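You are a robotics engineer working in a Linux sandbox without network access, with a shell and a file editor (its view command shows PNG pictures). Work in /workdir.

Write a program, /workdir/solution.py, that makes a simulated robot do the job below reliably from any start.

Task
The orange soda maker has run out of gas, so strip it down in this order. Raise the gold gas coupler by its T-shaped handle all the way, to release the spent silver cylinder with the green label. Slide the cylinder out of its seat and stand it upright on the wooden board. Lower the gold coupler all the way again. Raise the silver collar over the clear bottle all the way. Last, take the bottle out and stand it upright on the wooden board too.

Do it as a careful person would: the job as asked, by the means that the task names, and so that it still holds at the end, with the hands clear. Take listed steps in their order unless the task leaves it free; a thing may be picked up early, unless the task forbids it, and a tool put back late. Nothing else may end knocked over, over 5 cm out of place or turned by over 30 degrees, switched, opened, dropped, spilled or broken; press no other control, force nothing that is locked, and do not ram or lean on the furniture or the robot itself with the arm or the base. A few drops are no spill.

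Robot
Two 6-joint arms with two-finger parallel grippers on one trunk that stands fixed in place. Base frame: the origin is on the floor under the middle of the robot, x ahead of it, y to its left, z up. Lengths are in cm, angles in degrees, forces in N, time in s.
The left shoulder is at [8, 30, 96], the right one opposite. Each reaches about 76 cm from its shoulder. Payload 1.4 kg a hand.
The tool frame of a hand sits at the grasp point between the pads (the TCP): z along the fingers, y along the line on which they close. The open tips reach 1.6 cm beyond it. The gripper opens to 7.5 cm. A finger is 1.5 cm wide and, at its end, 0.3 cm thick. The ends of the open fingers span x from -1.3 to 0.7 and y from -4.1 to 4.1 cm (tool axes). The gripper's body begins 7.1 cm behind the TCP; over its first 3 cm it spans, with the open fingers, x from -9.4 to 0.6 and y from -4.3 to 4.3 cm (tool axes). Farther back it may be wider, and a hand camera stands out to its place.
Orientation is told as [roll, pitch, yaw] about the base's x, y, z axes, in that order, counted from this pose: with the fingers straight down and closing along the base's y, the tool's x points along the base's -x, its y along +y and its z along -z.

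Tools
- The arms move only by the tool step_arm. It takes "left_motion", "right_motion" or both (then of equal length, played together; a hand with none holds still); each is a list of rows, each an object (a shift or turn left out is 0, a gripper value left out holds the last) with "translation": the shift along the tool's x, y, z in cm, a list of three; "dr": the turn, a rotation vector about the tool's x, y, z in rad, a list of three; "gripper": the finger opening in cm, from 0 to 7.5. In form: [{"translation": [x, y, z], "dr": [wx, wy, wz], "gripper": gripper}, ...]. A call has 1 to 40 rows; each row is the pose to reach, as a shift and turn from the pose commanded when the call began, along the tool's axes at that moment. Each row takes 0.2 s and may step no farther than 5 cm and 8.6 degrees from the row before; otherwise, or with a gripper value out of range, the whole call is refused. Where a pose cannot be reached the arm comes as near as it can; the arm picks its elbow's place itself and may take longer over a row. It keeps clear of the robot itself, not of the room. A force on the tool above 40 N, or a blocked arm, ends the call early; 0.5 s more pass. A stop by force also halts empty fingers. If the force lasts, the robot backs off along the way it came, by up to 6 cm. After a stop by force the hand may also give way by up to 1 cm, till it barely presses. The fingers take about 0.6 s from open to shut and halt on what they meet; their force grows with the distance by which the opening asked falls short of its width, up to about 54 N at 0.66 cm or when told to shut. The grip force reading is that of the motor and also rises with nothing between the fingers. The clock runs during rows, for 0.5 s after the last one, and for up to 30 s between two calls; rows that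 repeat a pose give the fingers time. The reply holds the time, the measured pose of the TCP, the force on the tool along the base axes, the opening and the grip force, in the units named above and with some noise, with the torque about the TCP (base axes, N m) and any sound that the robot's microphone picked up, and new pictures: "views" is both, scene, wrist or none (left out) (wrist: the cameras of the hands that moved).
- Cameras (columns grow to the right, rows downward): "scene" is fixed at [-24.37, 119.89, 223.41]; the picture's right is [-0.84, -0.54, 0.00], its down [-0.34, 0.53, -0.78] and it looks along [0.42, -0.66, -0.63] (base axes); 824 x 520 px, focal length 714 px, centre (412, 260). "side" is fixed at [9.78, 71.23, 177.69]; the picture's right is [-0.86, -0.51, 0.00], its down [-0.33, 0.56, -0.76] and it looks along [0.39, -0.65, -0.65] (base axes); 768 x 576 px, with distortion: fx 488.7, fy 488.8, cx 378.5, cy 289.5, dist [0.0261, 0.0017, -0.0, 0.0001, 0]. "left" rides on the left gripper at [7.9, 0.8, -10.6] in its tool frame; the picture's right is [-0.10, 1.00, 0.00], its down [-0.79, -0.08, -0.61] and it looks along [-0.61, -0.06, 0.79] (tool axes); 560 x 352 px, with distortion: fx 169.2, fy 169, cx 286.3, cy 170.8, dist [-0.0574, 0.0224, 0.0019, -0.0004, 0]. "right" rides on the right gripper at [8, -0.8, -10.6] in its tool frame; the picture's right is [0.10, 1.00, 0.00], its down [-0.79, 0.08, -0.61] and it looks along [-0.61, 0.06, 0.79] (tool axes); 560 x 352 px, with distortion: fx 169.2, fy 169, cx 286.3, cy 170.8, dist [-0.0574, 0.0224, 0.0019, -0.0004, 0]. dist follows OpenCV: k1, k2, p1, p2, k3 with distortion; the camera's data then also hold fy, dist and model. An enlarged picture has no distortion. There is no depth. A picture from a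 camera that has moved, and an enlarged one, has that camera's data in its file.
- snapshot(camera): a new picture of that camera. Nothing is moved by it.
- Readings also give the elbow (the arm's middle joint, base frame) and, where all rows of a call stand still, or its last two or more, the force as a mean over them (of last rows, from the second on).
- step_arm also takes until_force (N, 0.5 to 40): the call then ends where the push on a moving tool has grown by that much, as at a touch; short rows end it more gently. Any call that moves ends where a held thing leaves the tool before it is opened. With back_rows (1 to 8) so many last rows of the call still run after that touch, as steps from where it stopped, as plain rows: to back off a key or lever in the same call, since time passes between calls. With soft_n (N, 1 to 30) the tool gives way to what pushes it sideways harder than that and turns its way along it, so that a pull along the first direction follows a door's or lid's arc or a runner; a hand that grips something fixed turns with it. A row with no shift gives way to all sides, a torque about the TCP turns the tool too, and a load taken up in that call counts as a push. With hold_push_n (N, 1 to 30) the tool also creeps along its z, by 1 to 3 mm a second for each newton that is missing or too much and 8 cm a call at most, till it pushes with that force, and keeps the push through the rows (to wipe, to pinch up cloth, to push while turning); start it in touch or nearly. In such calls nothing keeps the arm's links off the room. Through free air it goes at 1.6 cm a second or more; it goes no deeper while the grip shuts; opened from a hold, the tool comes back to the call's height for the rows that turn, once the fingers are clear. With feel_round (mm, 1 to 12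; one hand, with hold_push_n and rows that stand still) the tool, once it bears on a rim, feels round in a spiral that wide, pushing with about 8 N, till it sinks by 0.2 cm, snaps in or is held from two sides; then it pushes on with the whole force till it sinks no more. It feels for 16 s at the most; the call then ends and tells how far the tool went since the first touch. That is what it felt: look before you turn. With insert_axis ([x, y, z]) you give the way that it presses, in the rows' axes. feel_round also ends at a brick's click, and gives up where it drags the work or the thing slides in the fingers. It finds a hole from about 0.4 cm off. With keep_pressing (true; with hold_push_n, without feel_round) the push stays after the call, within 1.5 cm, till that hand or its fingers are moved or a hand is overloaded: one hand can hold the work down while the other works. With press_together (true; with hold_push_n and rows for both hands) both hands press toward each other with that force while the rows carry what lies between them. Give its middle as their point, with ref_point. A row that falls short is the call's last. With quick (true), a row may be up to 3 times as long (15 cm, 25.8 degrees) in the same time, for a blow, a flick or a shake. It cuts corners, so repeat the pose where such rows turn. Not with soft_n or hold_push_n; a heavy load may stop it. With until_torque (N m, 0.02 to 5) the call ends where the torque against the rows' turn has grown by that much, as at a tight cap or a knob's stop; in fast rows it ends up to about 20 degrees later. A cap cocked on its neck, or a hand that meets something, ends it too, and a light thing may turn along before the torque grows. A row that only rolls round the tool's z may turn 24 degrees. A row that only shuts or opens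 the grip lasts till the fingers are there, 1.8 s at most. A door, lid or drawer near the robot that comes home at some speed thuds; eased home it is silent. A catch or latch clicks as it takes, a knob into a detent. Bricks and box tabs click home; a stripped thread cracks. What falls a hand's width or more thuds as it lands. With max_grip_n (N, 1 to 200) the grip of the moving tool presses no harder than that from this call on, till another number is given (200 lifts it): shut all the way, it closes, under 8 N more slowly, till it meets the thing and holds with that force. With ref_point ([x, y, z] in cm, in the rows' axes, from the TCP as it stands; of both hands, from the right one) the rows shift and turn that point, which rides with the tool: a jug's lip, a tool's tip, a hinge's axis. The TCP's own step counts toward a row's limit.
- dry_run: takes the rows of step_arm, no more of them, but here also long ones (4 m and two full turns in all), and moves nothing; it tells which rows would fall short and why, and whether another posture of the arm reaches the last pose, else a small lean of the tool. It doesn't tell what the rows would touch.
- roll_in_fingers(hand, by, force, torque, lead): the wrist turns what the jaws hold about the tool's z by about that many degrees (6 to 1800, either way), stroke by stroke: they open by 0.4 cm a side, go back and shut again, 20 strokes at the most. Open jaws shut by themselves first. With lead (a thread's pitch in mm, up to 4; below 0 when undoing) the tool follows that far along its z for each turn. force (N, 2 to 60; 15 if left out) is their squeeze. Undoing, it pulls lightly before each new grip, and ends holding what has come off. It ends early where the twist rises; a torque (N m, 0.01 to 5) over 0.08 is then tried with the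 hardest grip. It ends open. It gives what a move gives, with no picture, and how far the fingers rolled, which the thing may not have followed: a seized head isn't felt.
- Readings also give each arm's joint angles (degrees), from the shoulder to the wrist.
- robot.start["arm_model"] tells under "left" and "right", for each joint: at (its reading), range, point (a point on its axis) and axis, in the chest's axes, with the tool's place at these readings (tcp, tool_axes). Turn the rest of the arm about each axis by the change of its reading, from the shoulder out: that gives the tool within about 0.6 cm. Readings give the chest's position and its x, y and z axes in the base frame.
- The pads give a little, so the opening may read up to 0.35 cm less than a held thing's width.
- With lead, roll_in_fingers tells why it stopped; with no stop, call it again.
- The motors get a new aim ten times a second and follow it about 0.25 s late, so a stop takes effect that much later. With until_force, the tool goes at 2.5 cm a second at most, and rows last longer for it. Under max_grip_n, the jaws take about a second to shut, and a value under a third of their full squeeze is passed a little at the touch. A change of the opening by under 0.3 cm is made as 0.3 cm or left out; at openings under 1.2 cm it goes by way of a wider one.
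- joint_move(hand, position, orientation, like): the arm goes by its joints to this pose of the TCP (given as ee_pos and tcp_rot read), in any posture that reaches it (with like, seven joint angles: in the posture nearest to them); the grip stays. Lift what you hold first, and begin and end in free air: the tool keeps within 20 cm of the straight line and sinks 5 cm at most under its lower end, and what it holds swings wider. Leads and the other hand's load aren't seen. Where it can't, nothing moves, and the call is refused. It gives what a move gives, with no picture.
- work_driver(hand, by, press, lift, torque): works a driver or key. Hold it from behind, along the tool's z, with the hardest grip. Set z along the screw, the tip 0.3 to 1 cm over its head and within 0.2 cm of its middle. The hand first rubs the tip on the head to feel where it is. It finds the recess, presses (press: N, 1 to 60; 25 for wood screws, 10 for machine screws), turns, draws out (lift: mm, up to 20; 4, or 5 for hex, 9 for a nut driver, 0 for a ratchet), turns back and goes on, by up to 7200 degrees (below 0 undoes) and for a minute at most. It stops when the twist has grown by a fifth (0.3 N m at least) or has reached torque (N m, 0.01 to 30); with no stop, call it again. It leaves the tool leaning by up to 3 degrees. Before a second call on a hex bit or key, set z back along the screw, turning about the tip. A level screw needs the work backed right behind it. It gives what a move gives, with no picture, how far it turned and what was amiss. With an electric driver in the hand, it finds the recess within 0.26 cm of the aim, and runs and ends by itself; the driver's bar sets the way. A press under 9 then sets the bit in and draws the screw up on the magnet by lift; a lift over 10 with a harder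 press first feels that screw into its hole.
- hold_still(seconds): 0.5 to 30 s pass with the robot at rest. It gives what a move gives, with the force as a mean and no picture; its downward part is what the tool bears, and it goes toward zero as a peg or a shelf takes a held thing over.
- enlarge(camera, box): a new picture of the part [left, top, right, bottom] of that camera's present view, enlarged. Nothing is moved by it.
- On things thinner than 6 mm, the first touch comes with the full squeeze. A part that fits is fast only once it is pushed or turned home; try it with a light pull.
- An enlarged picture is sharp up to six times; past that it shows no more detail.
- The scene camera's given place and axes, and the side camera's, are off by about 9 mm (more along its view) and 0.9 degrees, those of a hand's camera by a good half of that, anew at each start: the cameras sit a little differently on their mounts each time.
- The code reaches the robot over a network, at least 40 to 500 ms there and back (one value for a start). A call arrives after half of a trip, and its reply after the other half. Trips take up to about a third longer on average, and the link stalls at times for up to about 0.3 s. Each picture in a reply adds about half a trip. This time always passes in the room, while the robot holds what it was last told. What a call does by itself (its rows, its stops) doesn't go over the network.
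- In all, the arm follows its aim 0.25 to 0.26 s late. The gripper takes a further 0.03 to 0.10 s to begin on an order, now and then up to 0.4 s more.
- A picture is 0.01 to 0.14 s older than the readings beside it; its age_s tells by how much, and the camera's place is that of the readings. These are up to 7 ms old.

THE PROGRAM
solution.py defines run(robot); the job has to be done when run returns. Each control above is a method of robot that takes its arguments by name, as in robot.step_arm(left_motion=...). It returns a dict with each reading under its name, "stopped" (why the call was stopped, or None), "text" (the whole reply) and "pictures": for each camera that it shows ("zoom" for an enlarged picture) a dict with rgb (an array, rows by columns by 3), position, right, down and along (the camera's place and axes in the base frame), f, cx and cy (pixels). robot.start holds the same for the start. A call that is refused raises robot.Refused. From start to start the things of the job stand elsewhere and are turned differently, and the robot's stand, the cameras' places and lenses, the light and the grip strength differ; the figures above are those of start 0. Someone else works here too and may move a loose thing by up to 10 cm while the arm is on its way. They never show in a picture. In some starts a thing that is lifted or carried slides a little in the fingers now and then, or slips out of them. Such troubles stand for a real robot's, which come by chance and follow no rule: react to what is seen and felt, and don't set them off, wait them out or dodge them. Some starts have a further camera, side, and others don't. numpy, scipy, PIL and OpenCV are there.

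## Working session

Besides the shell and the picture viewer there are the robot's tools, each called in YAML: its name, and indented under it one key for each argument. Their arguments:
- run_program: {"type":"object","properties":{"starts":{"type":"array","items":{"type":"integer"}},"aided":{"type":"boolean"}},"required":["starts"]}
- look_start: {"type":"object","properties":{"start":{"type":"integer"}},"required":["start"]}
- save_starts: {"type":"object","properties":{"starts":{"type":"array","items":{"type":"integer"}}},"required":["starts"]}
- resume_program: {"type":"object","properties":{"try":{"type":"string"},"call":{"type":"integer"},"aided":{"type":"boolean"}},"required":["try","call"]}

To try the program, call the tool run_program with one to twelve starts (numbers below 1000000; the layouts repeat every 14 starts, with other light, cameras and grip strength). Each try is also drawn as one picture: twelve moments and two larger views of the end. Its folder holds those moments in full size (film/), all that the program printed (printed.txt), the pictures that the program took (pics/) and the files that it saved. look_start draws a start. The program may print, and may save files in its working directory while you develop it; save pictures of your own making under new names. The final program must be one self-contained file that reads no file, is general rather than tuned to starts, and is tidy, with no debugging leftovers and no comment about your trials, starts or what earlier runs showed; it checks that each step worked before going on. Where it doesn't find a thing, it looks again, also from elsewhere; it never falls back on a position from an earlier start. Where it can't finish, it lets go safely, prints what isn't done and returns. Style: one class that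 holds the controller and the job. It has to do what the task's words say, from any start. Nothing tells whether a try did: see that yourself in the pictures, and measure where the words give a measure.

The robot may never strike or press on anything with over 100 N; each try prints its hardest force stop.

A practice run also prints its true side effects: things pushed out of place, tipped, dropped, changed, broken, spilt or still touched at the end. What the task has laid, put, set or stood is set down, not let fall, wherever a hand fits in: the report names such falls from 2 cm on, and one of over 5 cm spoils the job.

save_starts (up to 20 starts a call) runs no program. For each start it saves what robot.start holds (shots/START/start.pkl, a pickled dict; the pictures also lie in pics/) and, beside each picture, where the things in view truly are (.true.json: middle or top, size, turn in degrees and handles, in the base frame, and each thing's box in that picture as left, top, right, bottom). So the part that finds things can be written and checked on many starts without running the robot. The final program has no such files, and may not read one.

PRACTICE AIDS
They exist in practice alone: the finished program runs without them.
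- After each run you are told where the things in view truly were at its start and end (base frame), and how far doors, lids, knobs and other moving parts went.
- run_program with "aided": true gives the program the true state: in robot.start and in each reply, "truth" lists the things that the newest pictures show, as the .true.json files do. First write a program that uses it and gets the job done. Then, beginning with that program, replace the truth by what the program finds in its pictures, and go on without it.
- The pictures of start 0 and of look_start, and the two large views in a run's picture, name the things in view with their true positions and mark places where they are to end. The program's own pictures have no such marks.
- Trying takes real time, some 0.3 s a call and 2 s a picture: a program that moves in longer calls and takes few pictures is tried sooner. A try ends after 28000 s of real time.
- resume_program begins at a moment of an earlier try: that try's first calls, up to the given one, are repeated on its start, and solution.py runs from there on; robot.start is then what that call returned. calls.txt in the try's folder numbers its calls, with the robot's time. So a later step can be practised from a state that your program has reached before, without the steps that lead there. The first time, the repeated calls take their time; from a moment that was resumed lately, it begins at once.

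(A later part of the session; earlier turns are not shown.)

```bash
cd /workdir && cat src/2_ctl.py
```

```text
# ---------------------------------------------------------------- the controller and the job

class SodaMakerJob:
    SIDE = {"left": 1, "right": -1}
    # For each slider: the hand that works it, its grips on the lowered handle, and its way there.
    HANDLE = {"coupler": ("right", [frame([-4.4, -8.5, 29.8], hand_axes(55, 0, -90))], heading(55)),
              "collar": ("left", [frame([0.0, 12.9, 25.3], hand_axes(yaw, 0, 90)) for yaw in (-68, -60, -52)],
                         heading(-35))}
    NO_ERROR = np.zeros(10)  # of the seven joints' readings, and of the machine's place
    MOST_ROUNDS = 16

    def __init__(self, robot):
        self.robot = robot
        self.reading = dict(robot.start)
        self.aim = {hand: self.read_pose(hand) for hand in self.SIDE}
        self.error = dict.fromkeys(self.SIDE, self.NO_ERROR)
        self.bearings = dict(self.error)
        self.mount = {hand: self.calibrate(hand) for hand in self.SIDE}
        self.parked = set()
        self.adrift = set()
        self.way_out = {}
        self.sight = {}
        self.machine = None
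        self.board = None
        self.raised = dict.fromkeys(TRAVEL, 0.0)
        self.effort = dict.fromkeys(TRAVEL, 6.0)
        self.standing = dict(SEAT)
        self.unseen = set()
        self.held = {}
        self.weight = dict(USUAL_WEIGHT)

    # ------------------------------------------------------------ where the hands are

    def read_pose(self, hand):
        angles = Rotation.from_euler("xyz", self.reading[hand + "_tcp_rot"], degrees=True)
        return frame(self.reading[hand + "_ee_pos"], angles.as_matrix() @ np.diag([-1, 1, -1]))

    def joint_twists(self, hand, angles):
        """Each joint's twist per degree, and the arm's whole motion from its model's posture."""
        model, motion, twists = self.robot.start["arm_model"][hand], np.eye(4), []
        for point, axis, zero, angle in zip(model["point"], model["axis"], model["at"], angles):
            point = apply(motion, np.add(point, self.reading["chest position"]))
            twists.append(turns(1, point, [motion[:3, :3] @ axis])[0])
            motion = motion_of((angle - zero) * twists[-1]) @ motion
        return np.array(twists), motion

    def posture(self, hand, pose):
        """The joint angles for a pose in the base frame, and how each joint moves the tool there."""
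        angles = np.array(self.reading[hand + "_joint angles"])
        twists, motion = self.joint_twists(hand, angles)
        tool = np.linalg.inv(motion) @ self.read_pose(hand)
        for _ in range(12):
            now = motion @ tool
            jacobian = np.c_[twists[:, :3] + np.cross(twists[:, 3:], now[:3, 3]), twists[:, 3:]]
            change = np.linalg.lstsq(jacobian.T, difference(now, pose), rcond=1e-4)[0]
            if np.abs(change).max() < 0.1:
                break
            angles = angles + change * min(1, 15 / np.abs(change).max())
            twists, motion = self.joint_twists(hand, angles)
        return angles, jacobian

    def bend(self, hand, angles, change):
        """The tool's motion when the joints turn on from some angles."""
        return self.joint_twists(hand, angles + change)[1] @ np.linalg.inv(self.joint_twists(hand, angles)[1])

    def pose(self, hand):
        """The hand's pose in the machine's frame, freed of the errors that its camera has seen."""
        error = self.error[hand]
        true = self.bend(hand, self.reading[hand + "_joint angles"], error[:7]) @ self.read_pose(hand)
        return np.linalg.inv(self.machine) @ frame(error[7:]) @ true

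    def told_pose(self, hand, pose):
        """What the hand's readings will be at a pose in the machine's frame."""
        error = self.error[hand]
        true = frame(-error[7:]) @ self.machine @ pose
        if np.linalg.norm(self.span(hand, true)) > FULL_SPAN + 2:
            raise Setback(f"a place lies beyond the {hand} hand's reach")
        return self.bend(hand, self.posture(hand, true)[0], -error[:7]) @ true

    def correct(self, hand, true_pose):
        """Lay the gap between the hand's believed and true pose to its likeliest causes."""
        sizes = np.r_[JOINT_ERROR, 1.2, 1.2, 1.2]
        effects = sizes[:, None] * np.vstack([self.posture(hand, self.read_pose(hand))[1], shifts(1)])
        for _ in range(3):
            gap = difference(self.machine @ self.pose(hand), self.machine @ true_pose)
            spread = effects.T @ effects + np.diag([0.1, 0.1, 0.1, 0.005, 0.005, 0.005]) ** 2
            self.error[hand] = self.error[hand] + sizes * (effects @ np.linalg.solve(spread, gap))

    def first_joint(self, hand):
        return np.add(self.robot.start["arm_model"][hand]["point"][0], self.reading["chest position"])

    def span(self, hand, pose):
        """The line from the shoulder to the forearm's end for a pose in the base frame."""
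        wrist = apply(pose, WRIST) - self.first_joint(hand)
        outward = unit(wrist * [1, 1, 0])
        link = WRIST_LINK * unit((pose[:3, 2] @ outward) * outward + pose[2, 2] * Z)
        return wrist - link - SHOULDER_OUT * outward - SHOULDER_UP * Z

    def within_reach(self, hand, pose):
        """A pose in the base frame, drawn in as far as the stretched arm needs."""
        span = self.span(hand, pose)
        return frame(min(0, FULL_SPAN - np.linalg.norm(span)) * unit(span)) @ pose

    def easiest(self, hand, grips, rise=0.0):
        """The first grip at which the hand can rise without the arm being stretched, or else the last."""
        spans = [np.linalg.norm(self.span(hand, self.machine @ frame(rise * Z) @ grip)) for grip in grips]
        return next((grip for grip, span in zip(grips, spans) if span < EASY_SPAN), grips[-1])

    def shoulder(self, hand):
        """The place of the arm's first joint in the machine's frame."""
        return apply(np.linalg.inv(self.machine), self.first_joint(hand))

    def facing(self, hand, place):
        """The yaw at which the hand points from its shoulder to a place."""
        x, y, _ = place - self.shoulder(hand)
        return np.degrees(np.arctan2(y, x))

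    def strained(self, hand, pose, force):
        """The aim that keeps the soft arm at a pose in the base frame while it presses with a force."""
        angles, jacobian = self.posture(hand, pose)
        torques = np.degrees(jacobian[:, :3]) @ force
        return self.bend(hand, angles, np.degrees(torques / JOINT_STIFFNESS)) @ pose

    def sag(self, hand):
        """How far the hand sinks for each newton that it bears."""
        pose = self.read_pose(hand)
        return (self.strained(hand, pose, Z) - pose)[2, 3]

    def load(self, hand):
        """The weight that the hand bears, by how far it hangs below its aim."""
        return (self.aim[hand] - self.read_pose(hand))[2, 3] / self.sag(hand)

    # ------------------------------------------------------------ moving

    def step(self, rows, **options):
        reply = self.robot.step_arm(**{hand + "_motion": rows[hand] for hand in rows}, **options)
        self.reading.update(reply)
        return reply

    def steer(self, routes, pace=3.0, spin=7.0):
        """Lead the aim of one hand, or of both in step, through poses in the base frame."""
        paths = {hand: [self.aim[hand]] for hand in routes}
        for goals in zip(*routes.values()):
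            legs = [difference(paths[hand][-1], goal) for hand, goal in zip(routes, goals)]
            count = 1 + int(max(max(np.linalg.norm(leg[:3]) / pace, np.linalg.norm(leg[3:]) / np.radians(spin))
                                for leg in legs))
            for (hand, path), leg in zip(paths.items(), legs):
                path += [self.within_reach(hand, nudged(path[-1], leg * k / count)) for k in range(1, count + 1)]
        for first in range(1, len(next(iter(paths.values()))), 40):
            rows = {hand: [row(np.linalg.inv(self.aim[hand]) @ pose) for pose in path[first:first + 40]]
                    for hand, path in paths.items()}
            reply = self.step(rows)
            short = re.search(r"as far as the arm can: row (\d+)", reply["text"])
            for hand, path in paths.items():
                done = int(short[1]) if short else len(rows[hand])
                self.aim[hand] = self.read_pose(hand) if reply["stopped"] else path[first - 1 + done]
            if short or reply["stopped"]:
                self.adrift.update(paths)
                raise Setback(reply["stopped"] or "a pose was out of reach")

    def travel(self, hand, *poses, **speeds):
        """Move through poses in the machine's frame, making up for the hand's present lag."""
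        self.unpark(hand)
        lag = difference(self.read_pose(hand), self.aim[hand])
        self.steer({hand: [nudged(self.told_pose(hand, pose), lag) for pose in poses]}, **speeds)

    def reach(self, hand, goal, within=(0.2, 0.3), slack=np.inf, **speeds):
        """Travel, then take up what friction and load leave of the way, on the level and in height."""
        for _ in range(4):
            self.travel(hand, goal, **speeds)
            miss = difference(self.pose(hand), goal)
            level = np.linalg.norm(miss[:2])
            if level > slack:
                raise Setback(f"something holds the {hand} hand back")
            if level < within[0] and abs(miss[2]) < within[1] and np.linalg.norm(miss[3:]) < np.radians(1.5):
                break
            slack, speeds = min(slack, max(1.2, level)), {"pace": 1.0}

    def hop(self, hand, *stages):
        """Move through stages of (pose, upward force, rows) in a single call.

        Under a heavy load the soft arm hangs too far below its aim to rest in the air,
        so such a move has to lead from one support to the next without a break.
        """
        pose, force, aims = self.pose(hand), self.load(hand), []
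        for goal, final_force, count in stages:
            for share in np.arange(1, count + 1) / count:
                between = self.told_pose(hand, nudged(pose, share * difference(pose, goal)))
                aims.append(self.strained(hand, between, (force + share * (final_force - force)) * Z))
            pose, force = goal, final_force
        self.steer({hand: aims}, pace=4.9, spin=8.4)

    def relax(self, *hands):
        self.steer({hand: [self.read_pose(hand)] for hand in hands}, pace=1.5)

    def set_fingers(self, hand, opening, force=200):
        if abs(self.reading[hand + "_grip_width"] - opening) > 0.1:
            self.step({hand: [{"gripper": opening}]}, max_grip_n=force)

    def grips(self, hand, name, leeway=0.0):
        """Whether the fingers stand as far apart as they do on a thing."""
        least, most = GRIP_RANGE[name]
        return least - leeway < self.reading[hand + "_grip_width"] < most + leeway

    def let_go(self, hand):
        """Open the fingers and draw back the way they came in."""
        opening, back = self.way_out[hand]
        self.set_fingers(hand, opening)
        self.held.pop(hand, None)
        self.travel(hand, self.pose(hand) @ frame(back), pace=1.5)
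        del self.way_out[hand]

    def ready_pose(self, hand):
        """A pose clear of the worktop, from which the hand's camera overlooks the job."""
        return frame([30, 35 * self.SIDE[hand], 114], hand_axes(-20 * self.SIDE[hand], 38))

    def park_pose(self, hand):
        """A pose to the side, where the arm hides nothing from the fixed cameras."""
        return frame([13, 64 * self.SIDE[hand], 102], hand_axes(78 * self.SIDE[hand], 60))

    def anchor(self, hand):
        """Command the parked hand's pose outright, since a stop leaves its aim only roughly known."""
        pose = self.aim[hand]
        angles = Rotation.from_matrix(pose[:3, :3] @ np.diag([-1, 1, -1])).as_euler("xyz", degrees=True)
        self.reading.update(self.robot.joint_move(hand=hand, position=pose[:3, 3].tolist(), orientation=angles.tolist(),
                                                  like=list(self.reading[hand + "_joint angles"])))
        self.adrift.remove(hand)

    def park(self, *hands):
        routes = {hand: [self.ready_pose(hand), self.park_pose(hand)] for hand in hands if hand not in self.parked}
        if routes:
            self.steer(routes)
        for hand in routes:
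            self.parked.add(hand)
            self.error[hand] = self.bearings[hand]
            if hand in self.adrift:
                self.anchor(hand)

    def unpark(self, hand):
        if hand in self.parked:
            self.parked.remove(hand)
            self.steer({hand: [self.ready_pose(hand)]}, pace=4.0, spin=8.0)

    # ------------------------------------------------------------ what is known of the scene

    def seated(self, name):
        return name in self.standing and np.linalg.norm(self.standing[name] - SEAT[name]) < 1.5

    def position(self, name):
        """How far a slider, a loose thing or the column is from where its model has it."""
        return self.standing.get(name, self.raised.get(name, 0.0) * Z)

    def scene(self, without=None):
        """The solids that may hide something; the clear bottle hides nothing."""
        solids = list(BODY)
        for name, model in {**SLIDERS, "cylinder": LOOSE["cylinder"]}.items():
            if name != without and name in {**self.raised, **self.standing}:
                solids += placed(model, frame(self.position(name)))
        return solids

    def fit_machine(self, view, twists):
        """Fit the machine, with those of its parts whose place is sure, to a view."""
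        solids, blockers = [PLATE, *BODY], []
        for name, height in self.raised.items():
            if height in (0, TRAVEL[name]):
                solids += placed(SLIDERS[name], frame(height * Z))
        if self.seated("cylinder"):
            solids += placed(LOOSE["cylinder"], frame(SEAT["cylinder"]))
        elif "cylinder" in self.standing:
            blockers = placed(LOOSE["cylinder"], frame(self.standing["cylinder"]))
        return best_fit(view, solids, twists, blockers)

    def ground(self, points):
        """Points brought to the level of what lies below them: board, machine's plate or worktop."""
        points = np.array(points, float)
        points[..., 2] = np.maximum(PLATE_TOP * (beyond(np.eye(4), PLATE_SIZE, points) < 0),
                                    BOARD_SIZE[2] * (beyond(self.board, BOARD_SIZE, points) < 0))
        return points

    def on_board(self, name, foot):
        return beyond(self.board, BOARD_SIZE, foot) < -FOOT_RADIUS[name]

    def board_places(self):
        """Places well within the board that the left hand reaches."""
        xs, ys = (np.linspace(6.5 - half, half - 6.5, 25) for half in BOARD_SIZE[:2] / 2)
        places = apply(self.board, [[x, y, BOARD_SIZE[2]] for x in xs for y in ys])
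        radius = np.linalg.norm((places - self.shoulder("left"))[:, :2], axis=1)
        return places[radius < max(63, radius.min() + 1)]

    def place_for(self, name):
        """The place on the board for a thing: near the one wished for, and clear of the other thing."""
< truncated lines 294-472 >
... key=lambda result: result[1], default=(None, 0.0))
        if quality > least:
            self.board = pose
        return quality > least

    def survey(self):
        """See where the machine, the board and the things that have been handled now stand."""
        self.unseen |= {name for name in self.standing if not self.seated(name)}
        board_seen = False
        for attempt, views in enumerate(self.lookouts()):
            board_seen = board_seen or self.find_board(views, self.shoulder("left"), REACH, GOOD_FIT)
            if not board_seen:
                continue
            for name in sorted(self.unseen):
                foot, quality = search_standing(views, name, self.standing[name], self.ground, self.scene(name))
                if quality > (SURE if attempt else LIKELY):
                    self.standing[name] = foot
                    self.unseen.remove(name)
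            if not self.unseen:
                break
        self.park(*self.SIDE)
        if self.seated("cylinder"):
            self.standing["cylinder"] = SEAT["cylinder"]
        if not board_seen:
            raise Setback("the board is not to be seen")
        if self.unseen:
            raise Setback(f"the {min(self.unseen)} is not to be seen standing")

    # ------------------------------------------------------------ the sliders

    def grasp(self, hand, name, grip, way):
        """Go in along a way, stopping to look, and shut the fingers with a grip told from the thing."""
        self.set_fingers(hand, OPENING[name][0])
        for (distance, dip), doubt in zip(STOPS[name], (1.0, 0.4)):
            stop = frame(self.position(name) - distance * way) @ grip @ frame(rotation=turn(Y, dip))
            self.reach(hand, stop, within=(0.7, 0.9))
            self.look_at(hand, name, doubt)
        goal = frame(self.position(name)) @ grip
        self.way_out[hand] = (OPENING[name][1], grip[:3, :3].T @ way * -11)
        self.reach(hand, frame(-4.2 * way) @ goal, within=(0.3, 0.6), pace=2.0)
        self.reach(hand, goal, slack=1.1, pace=1.0)
        self.set_fingers(hand, SHUT.get(name, 0), SQUEEZE.get(name, 200))
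        if not self.grips(hand, name):
            raise Setback(f"the fingers missed the {name}")

    def hold_column(self, hand):
        """Grasp the machine's column: straight on, unless the arm would have to stretch for that."""
        grip = self.easiest(hand, [frame(COLUMN_HOLD, hand_axes(-self.SIDE[hand] * yaw)) for yaw in range(0, 21, 5)])
        self.overview(hand)
        self.grasp(hand, "column", grip, grip[:3, 2] - 0.15 * Z)

    def stroke(self, pull, force, bases, helper):
        """Swell a pull up to a force and ease it again, and tell whether the stroke ran to its end.

        The helper holds against the pull, as far as its soft arm can.
        """
        shares = np.array([0.25, 0.5, 0.75, 1, 1, 1, 1, 0.75, 0.5, 0.25, 0])
        forces, routes = 3 + shares * (force - 3), {}
        for hand, base in bases.items():
            if hand == helper:
                routes[hand] = [self.strained(hand, base, -size * pull - 2 * Z)
                                for size in np.minimum(forces, MOST_STRAIN / self.sag(hand) - 2)]
            else:
                routes[hand] = [self.strained(hand, frame(1.5 * share * pull[2] * Z) @ base, size * pull)
                                for share, size in zip(shares, forces)]
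        try:
            self.steer(routes, pace=4.5, spin=8.0)
        except Setback:
            return False
        return True

    def drive(self, hand, name, height, helper):
        """Drive the gripped slider to its stop by ever firmer strokes, and tell whether it was felt.

        The pull slants through the column's foot, so that it does not tip the machine. The stop
        counts as felt after one whole stroke that gains nothing, or after three that were cut short.
        """
        sense, lever = (1 if height > 0 else -1), self.pose(hand)[:3, 3] - [-2.5, -2.5, 0]
        pull = sense * self.machine[:3, :3] @ (lever / lever[2])
        start = {each: self.read_pose(each) for each in (hand, helper) if each}
        left_to_go = abs(height - self.raised[name])
        force, gone, gain, stalls = self.effort[name], 0.0, 0.0, 0
        for _ in range(24):
            whole = self.stroke(pull, force, {**start, hand: frame(sense * gone * Z) @ start[hand]}, helper)
            last_gain, gain = gain, sense * (self.read_pose(hand) - start[hand])[2, 3] - gone
            if gone > left_to_go - 0.6 and gain < max(0.15, last_gain / 2):
                stalls += 3 if whole else 1
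            gone += gain
            if stalls >= 3 or not self.grips(hand, name):
                break
            if gain > 0.5 and not stalls:
                self.effort[name] = force
            if gain < 1.0:
                force = min(force + 3, MOST_FORCE)
        self.raised[name] += sense * gone
        self.relax(*start)
        self.steer({hand: [frame(0.4 * sense * Z) @ self.aim[hand]]})  # the opened fingers must not brush it back
        return stalls > 0

    def move_slider(self, name, height):
        """Raise or lower a slider all the way by its handle, and see that it got there."""
        hand, grips, way = self.HANDLE[name]
        helper = next(other for other in self.SIDE if other != hand) if height > 0 else None
        if helper:
            self.hold_column(helper)
        self.overview(hand)
        self.grasp(hand, name, self.easiest(hand, grips, rise=TRAVEL[name] + 4), way)
        at_stop = self.drive(hand, name, height, helper)
        self.let_go(hand)
        if helper:
            self.let_go(helper)
            self.park(helper)
        if not at_stop or abs(self.find_slider(self.overview(hand), name) - height) > 0.9:
            raise Setback(f"the {name} stopped short")
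        self.raised[name] = height

    # ------------------------------------------------------------ the loose things

    def pick(self, hand, name, yaw, dip=0.0):
        """Grasp a standing thing."""
        self.unseen.add(name)
        self.grasp(hand, name, frame(GRASP_HEIGHT[name] * Z, hand_axes(yaw, dip)), heading(yaw, 0.12))
        pose, foot = self.pose(hand), self.standing.pop(name)
        self.held[hand] = (name, np.linalg.inv(pose) @ frame(np.r_[pose[:2, 3], foot[2]]))
        self.find_held(hand)

    def holding(self, hand, foot, yaw):
        """The hand's pose, pointing along a yaw, that has the held thing upright with its foot at a place."""
        seat = self.held[hand][1]
        own_yaw = np.degrees(np.arctan2(seat[2, 1], seat[2, 0]))
        return frame(foot, turn(Z, yaw - own_yaw)) @ np.linalg.inv(seat)

    def foot(self, hand):
        return (self.pose(hand) @ self.held[hand][1])[:3, 3]

    def yaw(self, hand):
        x, y = self.pose(hand)[:2, 2]
        return np.degrees(np.arctan2(y, x))

    def weigh(self, hand, pose):
        """Learn the held thing's weight from a move up and a move down, so that friction cancels."""
        name, misses = self.held[hand][0], []
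        for rise in (1.0, -1.0):
            goal = frame(rise * Z) @ pose
            self.hop(hand, (goal, self.weight[name], 3))
            misses.append((goal - self.pose(hand))[2, 3])
        self.weight[name] += np.mean(misses) / self.sag(hand)

    def carry(self, hand, way, place, final_yaw):
        """Take the held thing's weight, lead its foot along a way and set it down gently on a place."""
        foot, yaw, weight = self.foot(hand), self.yaw(hand), self.weight[self.held[hand][0]]
        stages = [(self.holding(hand, foot, yaw), weight - 2, 5)] if self.load(hand) < weight - 4 else []
        way = np.array([foot, *way, place + 2 * Z])
        lengths = np.linalg.norm(np.diff(way, axis=0), axis=1)
        for point, length, share in zip(way[1:], lengths, np.cumsum(lengths) / lengths.sum()):
            count = 3 + int(length * min(0.5, (23 - 3 * len(lengths)) / lengths.sum()))
            stages.append((self.holding(hand, point, yaw + share * (final_yaw - yaw)), weight, count))
        final = self.holding(hand, place, final_yaw)
        self.hop(hand, *stages, (frame(-Z) @ final, weight, 6), (final, -1.0, 6))

    def release(self, hand):
        """Right the thing that has been set down, and let go of it."""
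        self.find_held(hand)
        self.hop(hand, (self.holding(hand, self.foot(hand), self.yaw(hand)), -1.0, 3))
        self.relax(hand)
        self.standing[self.held[hand][0]] = self.ground(self.foot(hand))
        self.let_go(hand)

    def carry_to_board(self, hand, way, slant):
        """Carry the held thing onto the board, and let go once the board is seen to be under it."""
        name = self.held[hand][0]
        for _ in range(3):
            place = self.place_for(name)
            self.carry(hand, way, place, self.facing(hand, place) + slant)
            views = [self.fixed_view(camera) for camera in self.sight]
            self.find_board(views, self.board[:3, 3], MOST_SHIFT, CLOSE_FIT)
            if self.on_board(name, self.foot(hand)):
                break
            way = [np.r_[self.foot(hand)[:2], BOARD_SIZE[2] + 2]]
        self.release(hand)

    def unseat_cylinder(self, hand):
        """Lean the cylinder until its valve clears the coupler, and draw it up out of its cup."""
        yaw = self.facing(hand, SEAT["cylinder"]) + 43
        self.overview(hand)
        self.pick(hand, "cylinder", yaw)
        foot, weight = self.foot(hand), self.weight["cylinder"]
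        leaning = motion_of(turns(7, foot, [X])[0]) @ self.holding(hand, foot, yaw)
        self.reach(hand, leaning, pace=0.6, spin=2.0)
        outside = self.holding(hand, OUTSIDE, self.facing(hand, OUTSIDE) + 45)
        self.hop(hand, (leaning, weight - 2, 5), (frame([0, -1.3, 7.0]) @ leaning, weight, 9),
                 (frame([-3, -7, 7.0]) @ leaning, weight, 6), (frame(2 * Z) @ outside, weight, 5),
                 (outside, weight, 3))
        self.weigh(hand, outside)
        self.find_held(hand)

    def stand_cylinder(self):
        """Bring the cylinder one stage on: by the right hand to the wayside, by the left to the board."""
        foot = self.standing["cylinder"]
        if foot[1] > WAYSIDE[1] - 5:
            self.pick("left", "cylinder", self.facing("left", foot) - 30)
            x, y, _ = self.foot("left")
            x = max(x, WAYSIDE[0] + 0.4)  # away from the worktop's edge
            self.carry_to_board("left", [[x, y, 4.5], [x, max(y, 20), 4.5]], -42)
            return
        if self.seated("cylinder"):
            self.unseat_cylinder("right")
        else:
            self.pick("right", "cylinder", self.facing("right", foot) + 35)
        foot = self.foot("right")
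        self.carry("right", [[*foot[:2], 2.5], [WAYSIDE[0], foot[1] + 2, 2.0]], WAYSIDE, 65)
        self.release("right")

    def stand_bottle(self):
        """Draw the bottle out from under the collar, barely lifted, and carry it onto the board."""
        hand, foot = "left", self.standing["bottle"]
        yaw = -10 if foot[1] < PLATE_SIZE[1] / 2 else self.facing(hand, foot)
        self.overview(hand)
        self.pick(hand, "bottle", yaw, dip=-12)
        foot, weight = self.foot(hand), USUAL_WEIGHT["bottle"]
        x, y = min(foot[0], BOTTLE_OUT[0]), max(foot[1], BOTTLE_OUT[1])
        out = self.holding(hand, [x, y, BOTTLE_OUT[2]], yaw)
        self.hop(hand, (self.holding(hand, foot + 0.4 * Z, yaw), weight, 3),
                 (self.holding(hand, [x, y, foot[2] + 0.8], yaw), weight, 6), (out, weight, 2))
        self.weigh(hand, out)
        self.carry_to_board(hand, [[x, max(y, 16.0), BOTTLE_OUT[2] + 0.4]], 0)

    # ------------------------------------------------------------ the job

    def put_down(self, hand):
        """After a setback, stand the held thing on the nearest steady place, unless it has slipped out."""
        name, foot = self.held[hand][0], self.foot(hand)
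        if self.grips(hand, name, leeway=0.5):
            lane = [[WAYSIDE[0], y, 0.0] for y in range(-20, 8)] if name == "cylinder" else []
            places = np.vstack([SEAT[name], *lane, self.board_places()])
            place = places[np.linalg.norm((places - foot)[:, :2], axis=1).argmin()]
            with suppress(Setback):
                if np.linalg.norm((place - foot)[:2]) > 1.5:
                    self.carry(hand, [np.r_[foot[:2], max(foot[2], place[2] + 1.5)]], place, self.yaw(hand))
                self.hop(hand, (self.holding(hand, place, self.yaw(hand)), -1.0, 8))
        self.standing[name] = self.ground(self.pose(hand)[:3, 3])

    def clear_hands(self):
        """Let go of whatever the hands hold, and move them out of the way."""
        for hand in list(self.way_out):
            if hand in self.held:
                self.put_down(hand)
            self.relax(hand)
            self.let_go(hand)
        self.park(*self.SIDE)

    def open_steps(self):
        """The steps that are still to be done, in their order."""
        placed_well = {name: name in self.standing and name not in self.unseen and not self.seated(name)
                       and self.on_board(name, self.standing[name]) for name in SEAT}
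        if placed_well["cylinder"] and self.seated("bottle"):
            placed_well["cylinder"] = np.linalg.norm(self.standing["cylinder"] - self.place_for("cylinder")) < 7
        steps = [("raise the gas coupler", partial(self.move_slider, "coupler", TRAVEL["coupler"]),
                  self.seated("cylinder") and self.raised["coupler"] != TRAVEL["coupler"]),
                 ("stand the cylinder on the board", self.stand_cylinder, not placed_well["cylinder"]),
                 ("lower the gas coupler", partial(self.move_slider, "coupler", 0.0),
                  self.seated("cylinder") or self.raised["coupler"] != 0),
                 ("raise the collar", partial(self.move_slider, "collar", TRAVEL["collar"]),
                  self.raised["collar"] != TRAVEL["collar"]),
                 ("stand the bottle on the board", self.stand_bottle, not placed_well["bottle"])]
        return [(words, action) for words, action, needed in steps if needed]

    def run(self):
        self.steer({hand: [frame([30, 30 * side, 100], hand_axes(0, 90)), self.park_pose(hand)]
                    for hand, side in self.SIDE.items()})
        self.parked = set(self.SIDE)
        for _ in range(self.MOST_ROUNDS):
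            try:
                self.clear_hands()
                self.survey()
                steps = self.open_steps()
                if not steps:
                    print("The soda maker is stripped down.")
                    return
                steps[0][1]()
            except (Setback, self.robot.Refused) as setback:
                print("Setback:", setback)
        with suppress(Setback, self.robot.Refused):
            self.clear_hands()
        print("Not done:", "; ".join(words for words, _ in self.open_steps()))
```

```bash
cd /workdir && sed -n 290,478p src/2_ctl.py
```

```text
        return places[radius < max(63, radius.min() + 1)]

    def place_for(self, name):
        """The place on the board for a thing: near the one wished for, and clear of the other thing."""
        places = self.board_places()
        cost = np.linalg.norm(places - BOARD_PLACE[name], axis=1)
        for other, foot in self.standing.items():
            if other != name:
                cost += 5 * np.maximum(15 - np.linalg.norm(places - foot, axis=1), 0)
        return places[cost.argmin()]

    # ------------------------------------------------------------ seeing with the hands

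    def calibrate(self, hand):
        """Where the hand's camera truly sits on the tool, from the sight of the open fingers."""
        view = make_view(self.robot.start["pictures"][hand])
        view["pose"] = np.linalg.inv(self.read_pose(hand)) @ view["pose"]
        twists = shifts(0.5) + turns(0.25, view["pose"][:3, 3])
        motion, _ = fit(view, finger_outline, twists, bands=(0.3, 0.15),
                        windows=(0.25, 0.2, 0.1, 0.1), darker_inside=True)
        return np.linalg.inv(motion) @ view["pose"]

    def hand_view(self, hand, pose=None):
        view = make_view(self.step({hand: [{}]}, views="wrist")["pictures"][hand])
        view["pose"] = (self.pose(hand) if pose is None else pose) @ self.mount[hand]
        mask_gripper(view, self.mount[hand], self.reading[hand + "_grip_width"])
        return view

    def locate(self, hand, doubt):
        """Correct the hand's pose by its camera's view of the machine."""
        view, pose = self.hand_view(hand), self.pose(hand)
        motion, share = self.fit_machine(view, shifts(0.8 * doubt) + turns(1.8 * doubt, pose[:3, 3]))
        if share < GOOD_FIT:
            raise Setback(f"the {hand} hand's camera does not see the machine where it was")
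        self.correct(hand, np.linalg.inv(motion) @ pose)
        return dict(view, pose=np.linalg.inv(motion) @ view["pose"])

    def overview(self, hand):
        """Take the hand's bearings from a place where its camera sees the whole machine."""
        side = self.SIDE[hand]
        self.travel(hand, frame([-21, 17 * side - 2, 20], hand_axes(-28 * side, 25)))
        self.set_fingers(hand, OPEN)
        self.bearings[hand] = self.NO_ERROR
        view = self.locate(hand, 2.0)
        self.bearings[hand] = self.error[hand]
        return view

    def find_slider(self, view, name):
        """How far a view shows a slider to be raised."""
        others = self.scene(name)
        guess = max(np.linspace(0, TRAVEL[name], 25), key=lambda height: evidence(
            view, placed(SLIDERS[name], frame(height * Z)), others, grid(0.15, 0.15))[0].mean())
        motion, _ = fit_solids(view, placed(SLIDERS[name], frame(guess * Z)),
                               shifts(0.3, [Z]) + shifts(0.15, (X, Y)), others, bands=())
        return guess + motion[2, 3]

    def find_cylinder(self, hand, doubt):
        """See from close by where the cylinder stands, and by it how high and how level the hand is."""
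        view, pose, foot = self.hand_view(hand), self.pose(hand), self.standing["cylinder"]
        others, offsets = self.scene("cylinder"), grid(3 * doubt, 0.25)
        scores, _ = evidence(view, placed(LOOSE["cylinder"], frame(foot)), others, offsets)
        foot = foot + offsets[np.argmax(scores - 0.02 * np.linalg.norm(offsets, axis=1))]
        twists = shifts(0.8, (X, Y)) + shifts(0.6 * doubt, [Z]) + turns(2 * doubt, pose[:3, 3], (X, Y))
        motion, share = best_fit(view, placed(LOOSE["cylinder"], frame(foot)), twists, others)
        if share < GOOD_FIT:
            raise Setback("the cylinder does not stand where it was")
        true = np.linalg.inv(motion) @ pose
        shift = (pose - true)[:3, 3] * [1, 1, 0]
        self.correct(hand, frame(shift) @ true)
        self.standing["cylinder"] = foot + shift

    def look_at(self, hand, name, doubt):
        """See just how the hand lies to what it is about to grasp."""
        if name == "cylinder" and not self.seated(name):
            self.find_cylinder(hand, doubt)
            return
        view = self.locate(hand, doubt)
        if name == "bottle":
            foot, across = self.standing[name], self.pose(hand)[:3, 1] * [1, 1, 0]
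            motion, share = fit_solids(view, placed(LOOSE[name], frame(foot)), shifts(0.5, [across]),
                                       self.scene(), bands=())
            if share < FAIR_FIT:
                raise Setback("the bottle does not stand where it was")
            self.standing[name] = apply(motion, foot)
        elif name in self.raised and self.raised[name] not in (0, TRAVEL[name]):
            self.raised[name] = self.find_slider(view, name)

    def find_held(self, hand):
        """See how the held thing sits in the fingers."""
        name, seat = self.held[hand]
        view, pose = self.hand_view(hand), self.pose(hand)
        down, closing, ahead = pose[:3, :3].T
        twists = (shifts(0.8, [down]) + shifts(0.3, [ahead]) + shifts(0.15, [closing])
                  + turns(4, pose[:3, 3], [closing]) + turns(1.5, pose[:3, 3], [ahead]))
        motion, share = best_fit(view, placed(LOOSE[name], pose @ seat), twists)
        if share > GOOD_FIT:
            change = difference(pose, motion @ pose)
            change[3:] *= max(0, 1 - np.radians(4) / np.linalg.norm(change[3:]))
            self.held[hand] = (name, np.linalg.inv(pose) @ nudged(pose, change) @ seat)

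    # ------------------------------------------------------------ surveying the worktop

    def move_frame(self, machine):
        """Take a new pose for the machine; what stands apart from it stays where it is."""
        machine = frame(machine[:3, 3], turn(Z, np.degrees(rotvec(machine[:3, :3])[2])))
        for name, foot in self.standing.items():
            if not self.seated(name):
                self.standing[name] = apply(np.linalg.inv(machine) @ self.machine, foot)
        self.machine = machine

    def search_machine(self, view):
        """The machine's pose in the base frame, or None if the view does not show it."""
        twists = shifts(1.0) + turns(3, np.zeros(3), [Z]) + turns(0.5, np.zeros(3), (X, Y))
        found, least = None, FIRM_FIT
        for guess in guess_machine(view):
            motion, share = self.fit_machine(dict(view, pose=np.linalg.inv(guess) @ view["pose"]), twists)
            if share > least:
                found, least = guess @ motion, share
            if least > SURE:
                break
        return found

    def search_by_hand(self):
        """Take the machine to stand where the sights of both hands' cameras cross on something orange."""
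        score = 1.0
        for hand in self.SIDE:
            self.unpark(hand)
            score *= orangeness(self.hand_view(hand, self.read_pose(hand)), WORKTOP_SPOTS[:, None] + BODY_POINTS)
        self.park(*self.SIDE)
        if score.max() < 0.02:
            raise Setback("the soda maker is not to be seen")
        self.move_frame(frame(WORKTOP_SPOTS[score.argmax()]))

    def fixed_view(self, camera):
        """A fixed camera's enlarged view of the machine and the board."""
        whole = make_view(self.robot.start["pictures"][camera])
        corners = project(dict(whole, pose=self.sight[camera] @ whole["pose"]), WORK_AREA)
        bounds = np.clip([corners.min(axis=0), corners.max(axis=0)], 0, whole["clear"].shape[::-1])
        view = make_view(self.robot.enlarge(camera=camera, box=bounds.astype(int).ravel().tolist())["pictures"]["zoom"])
        return dict(view, pose=self.sight[camera] @ view["pose"])

    def follow_machine(self, camera):
        """A fixed camera's view, set right by the machine in it; None once it has lost the machine."""
        if camera not in self.sight:
            return None
        view = self.fixed_view(camera)
        motion, share = self.fit_machine(view, shifts(1.0, (X, Y)) + turns(3, np.zeros(3), [Z]))
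        if share < FIRM_FIT:
            del self.sight[camera]
            return None
        self.sight[camera] = np.linalg.inv(motion) @ self.sight[camera]
        return dict(view, pose=np.linalg.inv(motion) @ view["pose"])

    def find_machine(self, camera):
        """Like follow_machine, but after a search of the whole worktop."""
        pose = self.search_machine(make_view(self.robot.snapshot(camera=camera)["pictures"][camera]))
        if pose is not None:
            self.sight[camera] = np.linalg.inv(pose)
        return self.follow_machine(camera)

    def lookouts(self):
        """Sets of views of the worktop: the fixed cameras' first, then the hands' from elsewhere."""
        views = {camera: self.follow_machine(camera) or self.find_machine(camera)
                 for camera in ("side", "scene") if camera in self.robot.start["pictures"]}
        seeing = [camera for camera in views if views[camera]]
        if seeing:
            self.move_frame(np.linalg.inv(self.sight[seeing[0]]))
        elif self.machine is None:
            self.search_by_hand()
        yield [views[camera] for camera in seeing]
        for hand in self.SIDE:
            with suppress(Setback):
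                self.unpark(hand)
                self.set_fingers(hand, OPEN)
                yield [self.locate(hand, 2.0)]
            with suppress(Setback):
                yield [self.overview(hand)]
            self.park(hand)

    def find_board(self, views, centre, radius, least):
        """Take the board's pose from the view that shows it best around a place, if any shows it well enough."""
        pose, quality = max((search_board(view, self.scene(), centre, radius) for view in views),
                            key=lambda result: result[1], default=(None, 0.0))
        if quality > least:
            self.board = pose
        return quality > least

    def survey(self):
        """See where the machine, the board and the things that have been handled now stand."""
```

```bash
cd /workdir && sed -n 150,487p src/1_head.py
```

```text
# ---------------------------------------------------------------- solid models

def solid(points, colour=None):
    """A convex solid; one with a colour guides the coarse search of a fit."""
    planes = np.unique(ConvexHull(points).equations.round(4), axis=0)
    return {"points": np.asarray(points, float), "planes": planes, "colour": colour}


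def box(low, high, radius, colour=None):
    low, high = np.array(low, float), np.array(high, float)
    octant = np.sin(np.pi / 8 * np.array([[i, j, 4 - i - j] for i in range(5) for j in range(5 - i)]))
    octant /= np.linalg.norm(octant, axis=1, keepdims=True)
    corner = (high - low) / 2 - radius + radius * octant
    signs = [(a, b, c) for a in (-1, 1) for b in (-1, 1) for c in (-1, 1)]
    return solid(np.vstack([(low + high) / 2 + corner * sign for sign in signs]), colour)


def lathe(profile, colour=None):
    """A round solid about z, from pairs of radius and height."""
    angle = np.linspace(0, 2 * np.pi, 32, endpoint=False)
    ring = np.c_[np.cos(angle), np.sin(angle), 0 * angle]
    return solid(np.vstack([radius * ring + height * Z for radius, height in profile]), colour)


def placed(solids, pose):
    inverse = np.linalg.inv(pose)
    return [dict(s, points=apply(pose, s["points"]), planes=s["planes"] @ inverse) for s in solids]


PLATE = box(PLATE_SIZE * [-0.5, -0.5, 0], PLATE_SIZE * [0.5, 0.5, 1], 0.5)
BODY = [box([-4.5, -4.5, 1.6], [4.5, 0.75, 31.6], 1.1, "orange"),
        box([-5.17, -4.5, 31.55], [5.17, 11.15, 37.0], 1.7, "orange"),
        box([-1.56, -10.1, 36.1], [1.56, -4.6, 37.0], 0.2),
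        *placed([lathe([(3.38, 0.0), (3.38, 3.3)])], frame(SEAT["cylinder"]))]
SLIDERS = {"coupler": [box([-7.96, -9.57, 29.25], [-1.4, -7.43, 30.35], 0.4, "black"),
                       *placed([lathe([(1.38, 26.25), (1.38, 28.8)])], frame(SEAT["cylinder"]))],
           "collar": [box([-1.8, 8.8, 24.77], [1.8, 13.5, 25.86], 0.4, "black"),
                      *placed([lathe([(2.5, 22.7), (2.7, 23.0), (2.7, 24.75), (2.5, 25.05)])],
                              frame(SEAT["bottle"]))]}
LOOSE = {"cylinder": [lathe([(2.92, 8.0), (2.92, 15.5)], "green"),
                      lathe([(2.9, 0.0), (2.9, 22.0), (1.24, 25.05)]),
                      lathe([(0.85, 25.05), (0.85, CYLINDER_HEIGHT)])],
         "bottle": [lathe([(3.9, 0.0), (3.9, 14.05), (2.04, 20.5)]),
                    lathe([(2.04, 20.5), (2.04, 22.5)])]}
BOARD = [box(BOARD_SIZE * [-0.5, -0.5, 0], BOARD_SIZE * [0.5, 0.5, 1], 0.6, "wood")]


def gripper_hulls(opening):
    """Corner points of the two fingers and of the gripper's body, in the tool's frame."""
    finger = np.array([[0.7, 0, 1.4], [-0.7, 0, 1.4], [0.7, 0.3, 1.4], [0.7, 2.7, -5.5],
                       [0.7, 0, -6], [-6, 0, -6], [-6, 1.5, -6]]) + opening / 2 * Y
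    body = [[x, y, z] for x in (-9.4, -0.5) for y in (-5, 5) for z in (-6, -12)]
    return [finger, finger * [1, -1, 1], np.array(body, float)]


# ---------------------------------------------------------------- pictures

def ramp(value, low, high):
    return np.clip((value - low) / (high - low), 0, 1)


def make_view(picture):
    """A picture with its camera's pose and with a map for each colour that is looked for."""
    rgb = cv2.GaussianBlur(picture["rgb"].astype(np.float32), (0, 0), 0.7)
    red, green, blue = np.moveaxis(rgb, 2, 0)
    log = np.log(rgb + 15)
    light = log.mean(axis=2)
    usual = np.median(light)
    redness = (red - green) / (red + 10)
    yellowness = np.log((green + 8) / (blue + 8)) - 0.6 * np.log((red + 8) / (green + 8))
    axes = np.column_stack([picture["right"], picture["down"], picture["along"]])
    return {"pose": frame(picture["position"], Rotation.from_matrix(axes).as_matrix()),
            "focal": np.array([picture["f"], picture.get("fy", picture["f"])]),
            "centre": np.array([picture["cx"], picture["cy"]]) - 0.5,
            "dist": picture.get("dist", np.zeros(5)),
            "log": log,
            "clear": np.ones(light.shape, np.float32),
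            "orange": ramp(redness, 0.33, 0.55),
            "green": ramp((np.minimum(green, 1.4 * blue) - red) / (green + 10), 0.05, 0.35),
            "wood": (ramp(yellowness, 0.04, 0.16) * ramp(light - usual, -0.4, 0.0)
                     * ramp(redness, 0.45, 0.35)),
            "black": ramp(light - usual, 0.3, -0.9) * ramp(redness, 0.5, 0.3)}


def in_camera(view, points):
    return (points - view["pose"][:3, 3]) @ view["pose"][:3, :3]


def project(view, points):
    local = in_camera(view, points)
    x, y = np.clip(local[:, :2] / np.maximum(local[:, 2:], 0.1), -3, 3).T
    k1, k2, p1, p2, k3 = view["dist"]
    r2 = x * x + y * y
    gain = 1 + r2 * (k1 + r2 * (k2 + r2 * k3))
    bent = np.c_[x * gain + 2 * p1 * x * y + p2 * (r2 + 2 * x * x),
                 y * gain + 2 * p2 * x * y + p1 * (r2 + 2 * y * y)]
    return bent * view["focal"] + view["centre"]


def read(image, pixels, outside=0.0):
    """An image's values at an array of pixels of two or three dimensions."""
    values = cv2.remap(image, np.array(pixels, np.float32, ndmin=3), None, cv2.INTER_LINEAR,
                       borderMode=cv2.BORDER_CONSTANT, borderValue=outside)
    return values[0] if pixels.ndim == 2 else values


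def hidden(points, eye, blocker, margin):
    """Which points lie in or behind a solid, grown by a margin, as seen from the eye."""
    normals, offsets = blocker["planes"][:, :3], blocker["planes"][:, 3]
    slope = (points - eye) @ normals.T
    crossing = (margin - offsets - normals @ eye) / np.where(np.abs(slope) < 1e-9, 1e-9, slope)
    enter = np.where(slope < 0, crossing, -np.inf).max(axis=1)
    leave = np.where(slope > 0, crossing, np.inf).min(axis=1)
    return (enter < leave) & (enter < 1) & (leave > 0)


def outline(view, solids, blockers=(), spacing=0.5):
    """The visible points of the solids' outlines, their directions and their colours."""
    eye = view["pose"][:3, 3]
    points, tangents, colours = [np.zeros((0, 3))], [np.zeros((0, 3))], []
    for part in solids:
        local = in_camera(view, part["points"])
        ahead = local[:, 2] > 1
        if ahead.sum() < 8:
            continue
        corners = part["points"][ahead][ConvexHull(local[ahead, :2] / local[ahead, 2:]).vertices]
        sides = np.roll(corners, -1, axis=0) - corners
        lengths = np.linalg.norm(sides, axis=1)
        ends = np.cumsum(lengths)
        along = np.arange(spacing / 2, ends[-1], spacing)
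        side = np.searchsorted(ends, along)
        tangent = sides[side] / lengths[side, None]
        point = corners[side] + tangent * (along - ends[side] + lengths[side])[:, None]
        seen = read(view["clear"], project(view, point)) > 0.99
        for other in [*solids, *blockers]:
            if other is not part and seen.any():
                margin = -0.1 if part["colour"] == "green" else 0.1
                seen[seen] = ~hidden(point[seen], eye, other, margin)
        points.append(point[seen])
        tangents.append(tangent[seen])
        colours += [part["colour"]] * int(seen.sum())
    return np.vstack(points), np.vstack(tangents), np.array(colours, object)


def linearise(view, points, tangents, twists):
    """Pixels, outward normals, pixels per cm and the pixels' change under each twist."""
    pixels = project(view, points)
    along = project(view, points + 0.01 * tangents) - pixels
    normals = along[:, ::-1] * [1, -1] / np.maximum(np.linalg.norm(along, axis=1, keepdims=True), 1e-9)
    scale = view["focal"][0] / in_camera(view, points)[:, 2]
    change = [(project(view, points + 1e-3 * (t[:3] + np.cross(t[3:], points))) - pixels) / 1e-3
              for t in twists]
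    return pixels, normals, scale, np.array(change)


def search_colours(view, outline_, twists, amounts, spread, band):
    """The step in the twists that best puts each colour inside its outline and not outside."""
    points, tangents, colours = outline_
    pixels, normals, scale, change = linearise(view, points, tangents, twists)
    reach = np.maximum(band * scale, 1.5)
    maps = {}
    for colour in set(colours) - {None}:
        blurred = cv2.GaussianBlur(view[colour], (0, 0), 0.6 * float(np.median(reach)))
        maps[colour] = np.where(view["clear"] > 0, blurred, np.nan).astype(np.float32)
    random = np.random.default_rng(0)
    mean, cover = np.zeros(len(twists)), spread ** 2 * np.eye(len(twists))
    for _ in range(8):
        steps = random.multivariate_normal(mean, cover, 400)
        score = -0.002 * len(points) * ((amounts + steps) ** 2).sum(axis=1) / np.sqrt(len(twists))
        for colour, image in maps.items():
            own = colours == colour
            moved = pixels[own] + np.tensordot(steps, change[:, own], 1)
            out = normals[own] * reach[own, None]
            score += np.nansum(read(image, moved - out, np.nan) - read(image, moved + out, np.nan), axis=1)
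        best = steps[np.argsort(score)[-40:]]
        mean, cover = best.mean(axis=0), 0.15 * cover + np.atleast_2d(np.cov(best.T))
    return mean


def nearest_edges(view, pixels, normals, window, darker_inside=False):
    """For each pixel: how far along its normal the strongest edge lies, and whether there is one."""
    ticks = np.linspace(-1, 1, 25)
    line = pixels[:, None] + (window[:, None] * ticks)[..., None] * normals[:, None]
    step = read(view["log"], line + normals[:, None]) - read(view["log"], line - normals[:, None])
    strength = step.mean(axis=2) * np.sqrt(3) if darker_inside else np.linalg.norm(step, axis=2)
    peak = np.argmax(strength * (1 - 0.3 * ticks ** 2), axis=1)
    inner = np.clip(peak, 1, len(ticks) - 2)
    before, top, after = (strength[np.arange(len(peak)), inner + k] for k in (-1, 0, 1))
    fine = np.clip(0.5 * (before - after) / np.minimum(before - 2 * top + after, -1e-6), -0.5, 0.5)
    return window * (ticks[inner] + fine * (ticks[1] - ticks[0])), (peak == inner) & (top > 0.1)


def fit(view, trace, twists, bands=(1.2, 0.5), windows=(0.6, 0.45, 0.3, 0.3, 0.25), darker_inside=False):
    """Move a model by the given twists until its outline lies on the picture's edges.

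    trace(view) gives the model's outline. Returns the model's motion and the share of the
    outline that then has an edge right on it.
    """
    twists = np.array(twists)
    amounts, share = np.zeros(len(twists)), 0.0
    for stage, size in enumerate([*bands, *windows]):
        moved = dict(view, pose=motion_of(-amounts @ twists) @ view["pose"])
        points, tangents, colours = trace(moved)
        if len(points) < 12:
            return np.eye(4), 0.0
        if stage < len(bands):
            amounts += search_colours(moved, (points, tangents, colours), twists, amounts,
                                      1.3 if stage == 0 else 0.5, size)
            continue
        pixels, normals, scale, change = linearise(moved, points, tangents, twists)
        window = np.maximum(size * scale, 2.0 + 2 * size)
        offset, found = nearest_edges(moved, pixels, normals, window, darker_inside)
        slopes = (change * normals).sum(axis=2).T
        step = np.zeros(len(twists))
        for _ in range(4):
            misfit = (offset - slopes @ step) / (0.4 * window)
            weight = found / (1 + misfit ** 2) ** 2 / (0.8 ** 2 + (0.1 * scale) ** 2)
            step = np.linalg.solve(slopes.T @ (slopes * weight[:, None]) + np.eye(len(twists)),
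                                   slopes.T @ (weight * offset) - amounts)
        amounts += step
        share = np.mean(found & (np.abs(offset - slopes @ step) < np.maximum(0.12 * scale, 0.8)))
    return motion_of(amounts @ twists), share


def fit_solids(view, solids, twists, blockers=(), **stages):
    return fit(view, lambda moved: outline(moved, solids, blockers), twists, **stages)


def best_fit(view, solids, twists, blockers=()):
    """The best of the fits that begin with a wide, a narrow and no search for the colours."""
    return max((fit_solids(view, solids, twists, blockers, bands=bands) for bands in ((), (0.5,), (1.2, 0.5))),
               key=lambda result: result[1])


def edge_maps(view):
    """For each of twelve directions, a map of where the picture changes just along it."""
    if "edges" not in view:
        across, down = (cv2.Sobel(view["log"], cv2.CV_32F, *order) / 4 for order in ((1, 0), (0, 1)))
        steps = [np.linalg.norm(float(np.cos(angle)) * across + float(np.sin(angle)) * down, axis=2)
                 for angle in np.radians(np.arange(0, 180, 15))]
        view["edges"] = np.array([cv2.dilate(ramp(steps[k] - 3 * steps[k - 6], 0.02, 0.08), np.ones((3, 3)))
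                                  for k in range(12)])
    return view["edges"]


def evidence(view, solids, blockers, offsets):
    """How well the picture shows the solids' outline at some offsets from their place, and how much of it."""
    points, tangents, colours = outline(view, solids, blockers)
    if len(points) < 12:
        return np.zeros(len(offsets)), 0.0
    normals = linearise(view, points, tangents, [])[1]
    direction = np.round(np.degrees(np.arctan2(normals[:, 1], normals[:, 0])) / 15).astype(int) % 12
    pixels = project(view, (offsets[:, None] + points).reshape(-1, 3)).reshape(len(offsets), -1, 2)
    columns, rows = np.moveaxis(np.clip(pixels + 0.5, 0, np.array(view["clear"].shape[::-1]) - 1).astype(int), 2, 0)
    score = edge_maps(view)[direction, rows, columns]
    inside, outside = (pixels + side * 2.5 * normals for side in (-1, 1))
    score -= (colours == "green") * 0.6 * (1 - read(view["green"], inside))
    score -= (colours == "black") * 0.6 * (read(view["log"], inside) > read(view["log"], outside)).mean(axis=2)
    whole = sum(np.ptp(part["points"], axis=0).sum() for part in solids)
    return (score * read(view["clear"], pixels)).mean(axis=1), min(1.0, 0.5 * len(points) / whole)


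def finger_outline(_view):
    """Points along the outlines of both open fingers, in the tool's frame."""
    sides = np.diff(FINGER_OUTLINE, axis=0)
    points = np.vstack([FINGER_OUTLINE[:-1] + share * sides for share in np.arange(0.1, 1, 0.2)])
    tangents = np.tile(sides / np.linalg.norm(sides, axis=1, keepdims=True), (5, 1))
    return (np.vstack([points, points * [1, -1, 1]]), np.vstack([tangents, tangents * [-1, 1, -1]]),
            np.array(["black"] * 2 * len(points), object))


def mask_gripper(view, mount, opening):
    """Mark the part of a hand camera's picture that its own gripper covers."""
    own = dict(view, pose=mount)
    for corners in gripper_hulls(opening):
        hull = cv2.convexHull(project(own, corners).round().astype(np.int32))
        cv2.fillConvexPoly(view["clear"], hull, 0.0)
    view["clear"] = cv2.erode(view["clear"], np.ones((7, 7)), borderValue=0.0)


def orangeness(view, points):
    """How orange the picture is, on average, over each set of points."""
    pixels = project(view, points.reshape(-1, 3)).reshape(*points.shape[:-1], 2)
    return read(view["orange"], pixels).mean(axis=-1)


def guess_machine(view):
    """Poses in the base frame at which the picture's orange patches could be the machine."""
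    contents = [part for name, seat in SEAT.items() for part in placed(LOOSE[name], frame(seat))]
    score = orangeness(view, WORKTOP_SPOTS[:, None] + BODY_POINTS)
    for _ in range(3):
        spot = WORKTOP_SPOTS[np.argmax(score)]
        score[np.linalg.norm(WORKTOP_SPOTS - spot, axis=1) < 10] = 0
        twists = shifts(3, (X, Y)) + shifts(1.2, [Z]) + turns(4, spot, [Z]) + turns(0.6, spot)
        for yaw in (0, -15, 15):
            guess = frame(spot, turn(Z, yaw))
            pose = fit_solids(view, placed(BODY[:2], guess), twists, placed(contents, guess),
                              bands=(2.0, 1.0, 0.5))[0] @ guess
            if orangeness(view, apply(pose, BODY_POINTS)) > 0.2:
                yield pose


def search_board(view, blockers, centre, radius):
    """The board's likeliest pose within a radius of a place, and how well it fits the picture."""
    spots = (grid(60, 1.0) + [0, 25, BOARD_SIZE[2]]).reshape(121, 121, 3)
    wood = read(view["wood"], project(view, spots.reshape(-1, 3))).reshape(121, 121)
    possible = np.linalg.norm((spots - centre)[..., :2], axis=2) < radius
    cover, pose = -np.inf, None
    for yaw in range(0, 180, 6):
        outside = beyond(frame(rotation=turn(Z, yaw)), BOARD_SIZE, grid(26, 1.0)).reshape(53, 53)
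        kernel = (outside < 0) - 1.3 * ((outside > 0) & (outside < 4))
        score = possible * cv2.filter2D(wood, -1, kernel, borderType=cv2.BORDER_CONSTANT) / np.prod(BOARD_SIZE[:2])
        if score.max() > cover:
            cover, pose = score.max(), frame(spots.reshape(-1, 3)[score.argmax()] * [1, 1, 0], turn(Z, yaw))
    motion, share = fit_solids(view, placed(BOARD, pose), shifts(2, (X, Y)) + turns(5, pose[:3, 3], [Z]),
                               blockers)
    return motion @ pose, min(1.5 * cover, share)


def search_standing(views, name, near, ground, blockers):
    """The likeliest foot of an upright thing around a place, and how well the views show it there."""
    feet = ground(near + grid(14.85, 0.3)).reshape(100, 100, 3)
    shown, in_view = np.zeros((100, 100)), np.full((100, 100), 0.2)
    for view in views:
        score, part = np.zeros((2, 100, 100))
        for tile in [np.s_[i:i + 20, j:j + 20] for i in range(0, 100, 20) for j in range(0, 100, 20)]:
            middle = feet[tile][10, 10]
            scores, part[tile] = evidence(view, placed(LOOSE[name], frame(middle)), blockers,
                                          feet[tile].reshape(-1, 3) - middle)
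            score[tile] = scores.reshape(20, 20)
        shown += part * (score + cv2.dilate(score, np.ones((3, 3)))) / 2
        in_view += part
    quality = shown / in_view
    for blocker in blockers:
        distance = ((feet + 12 * Z) @ blocker["planes"][:, :3].T + blocker["planes"][:, 3]).max(axis=2)
        quality[distance < FOOT_RADIUS[name] - 0.5] = 0
    best = np.argmax(quality - 0.005 * np.linalg.norm(feet - near, axis=2))
    return feet.reshape(-1, 3)[best], quality.ravel()[best]
```

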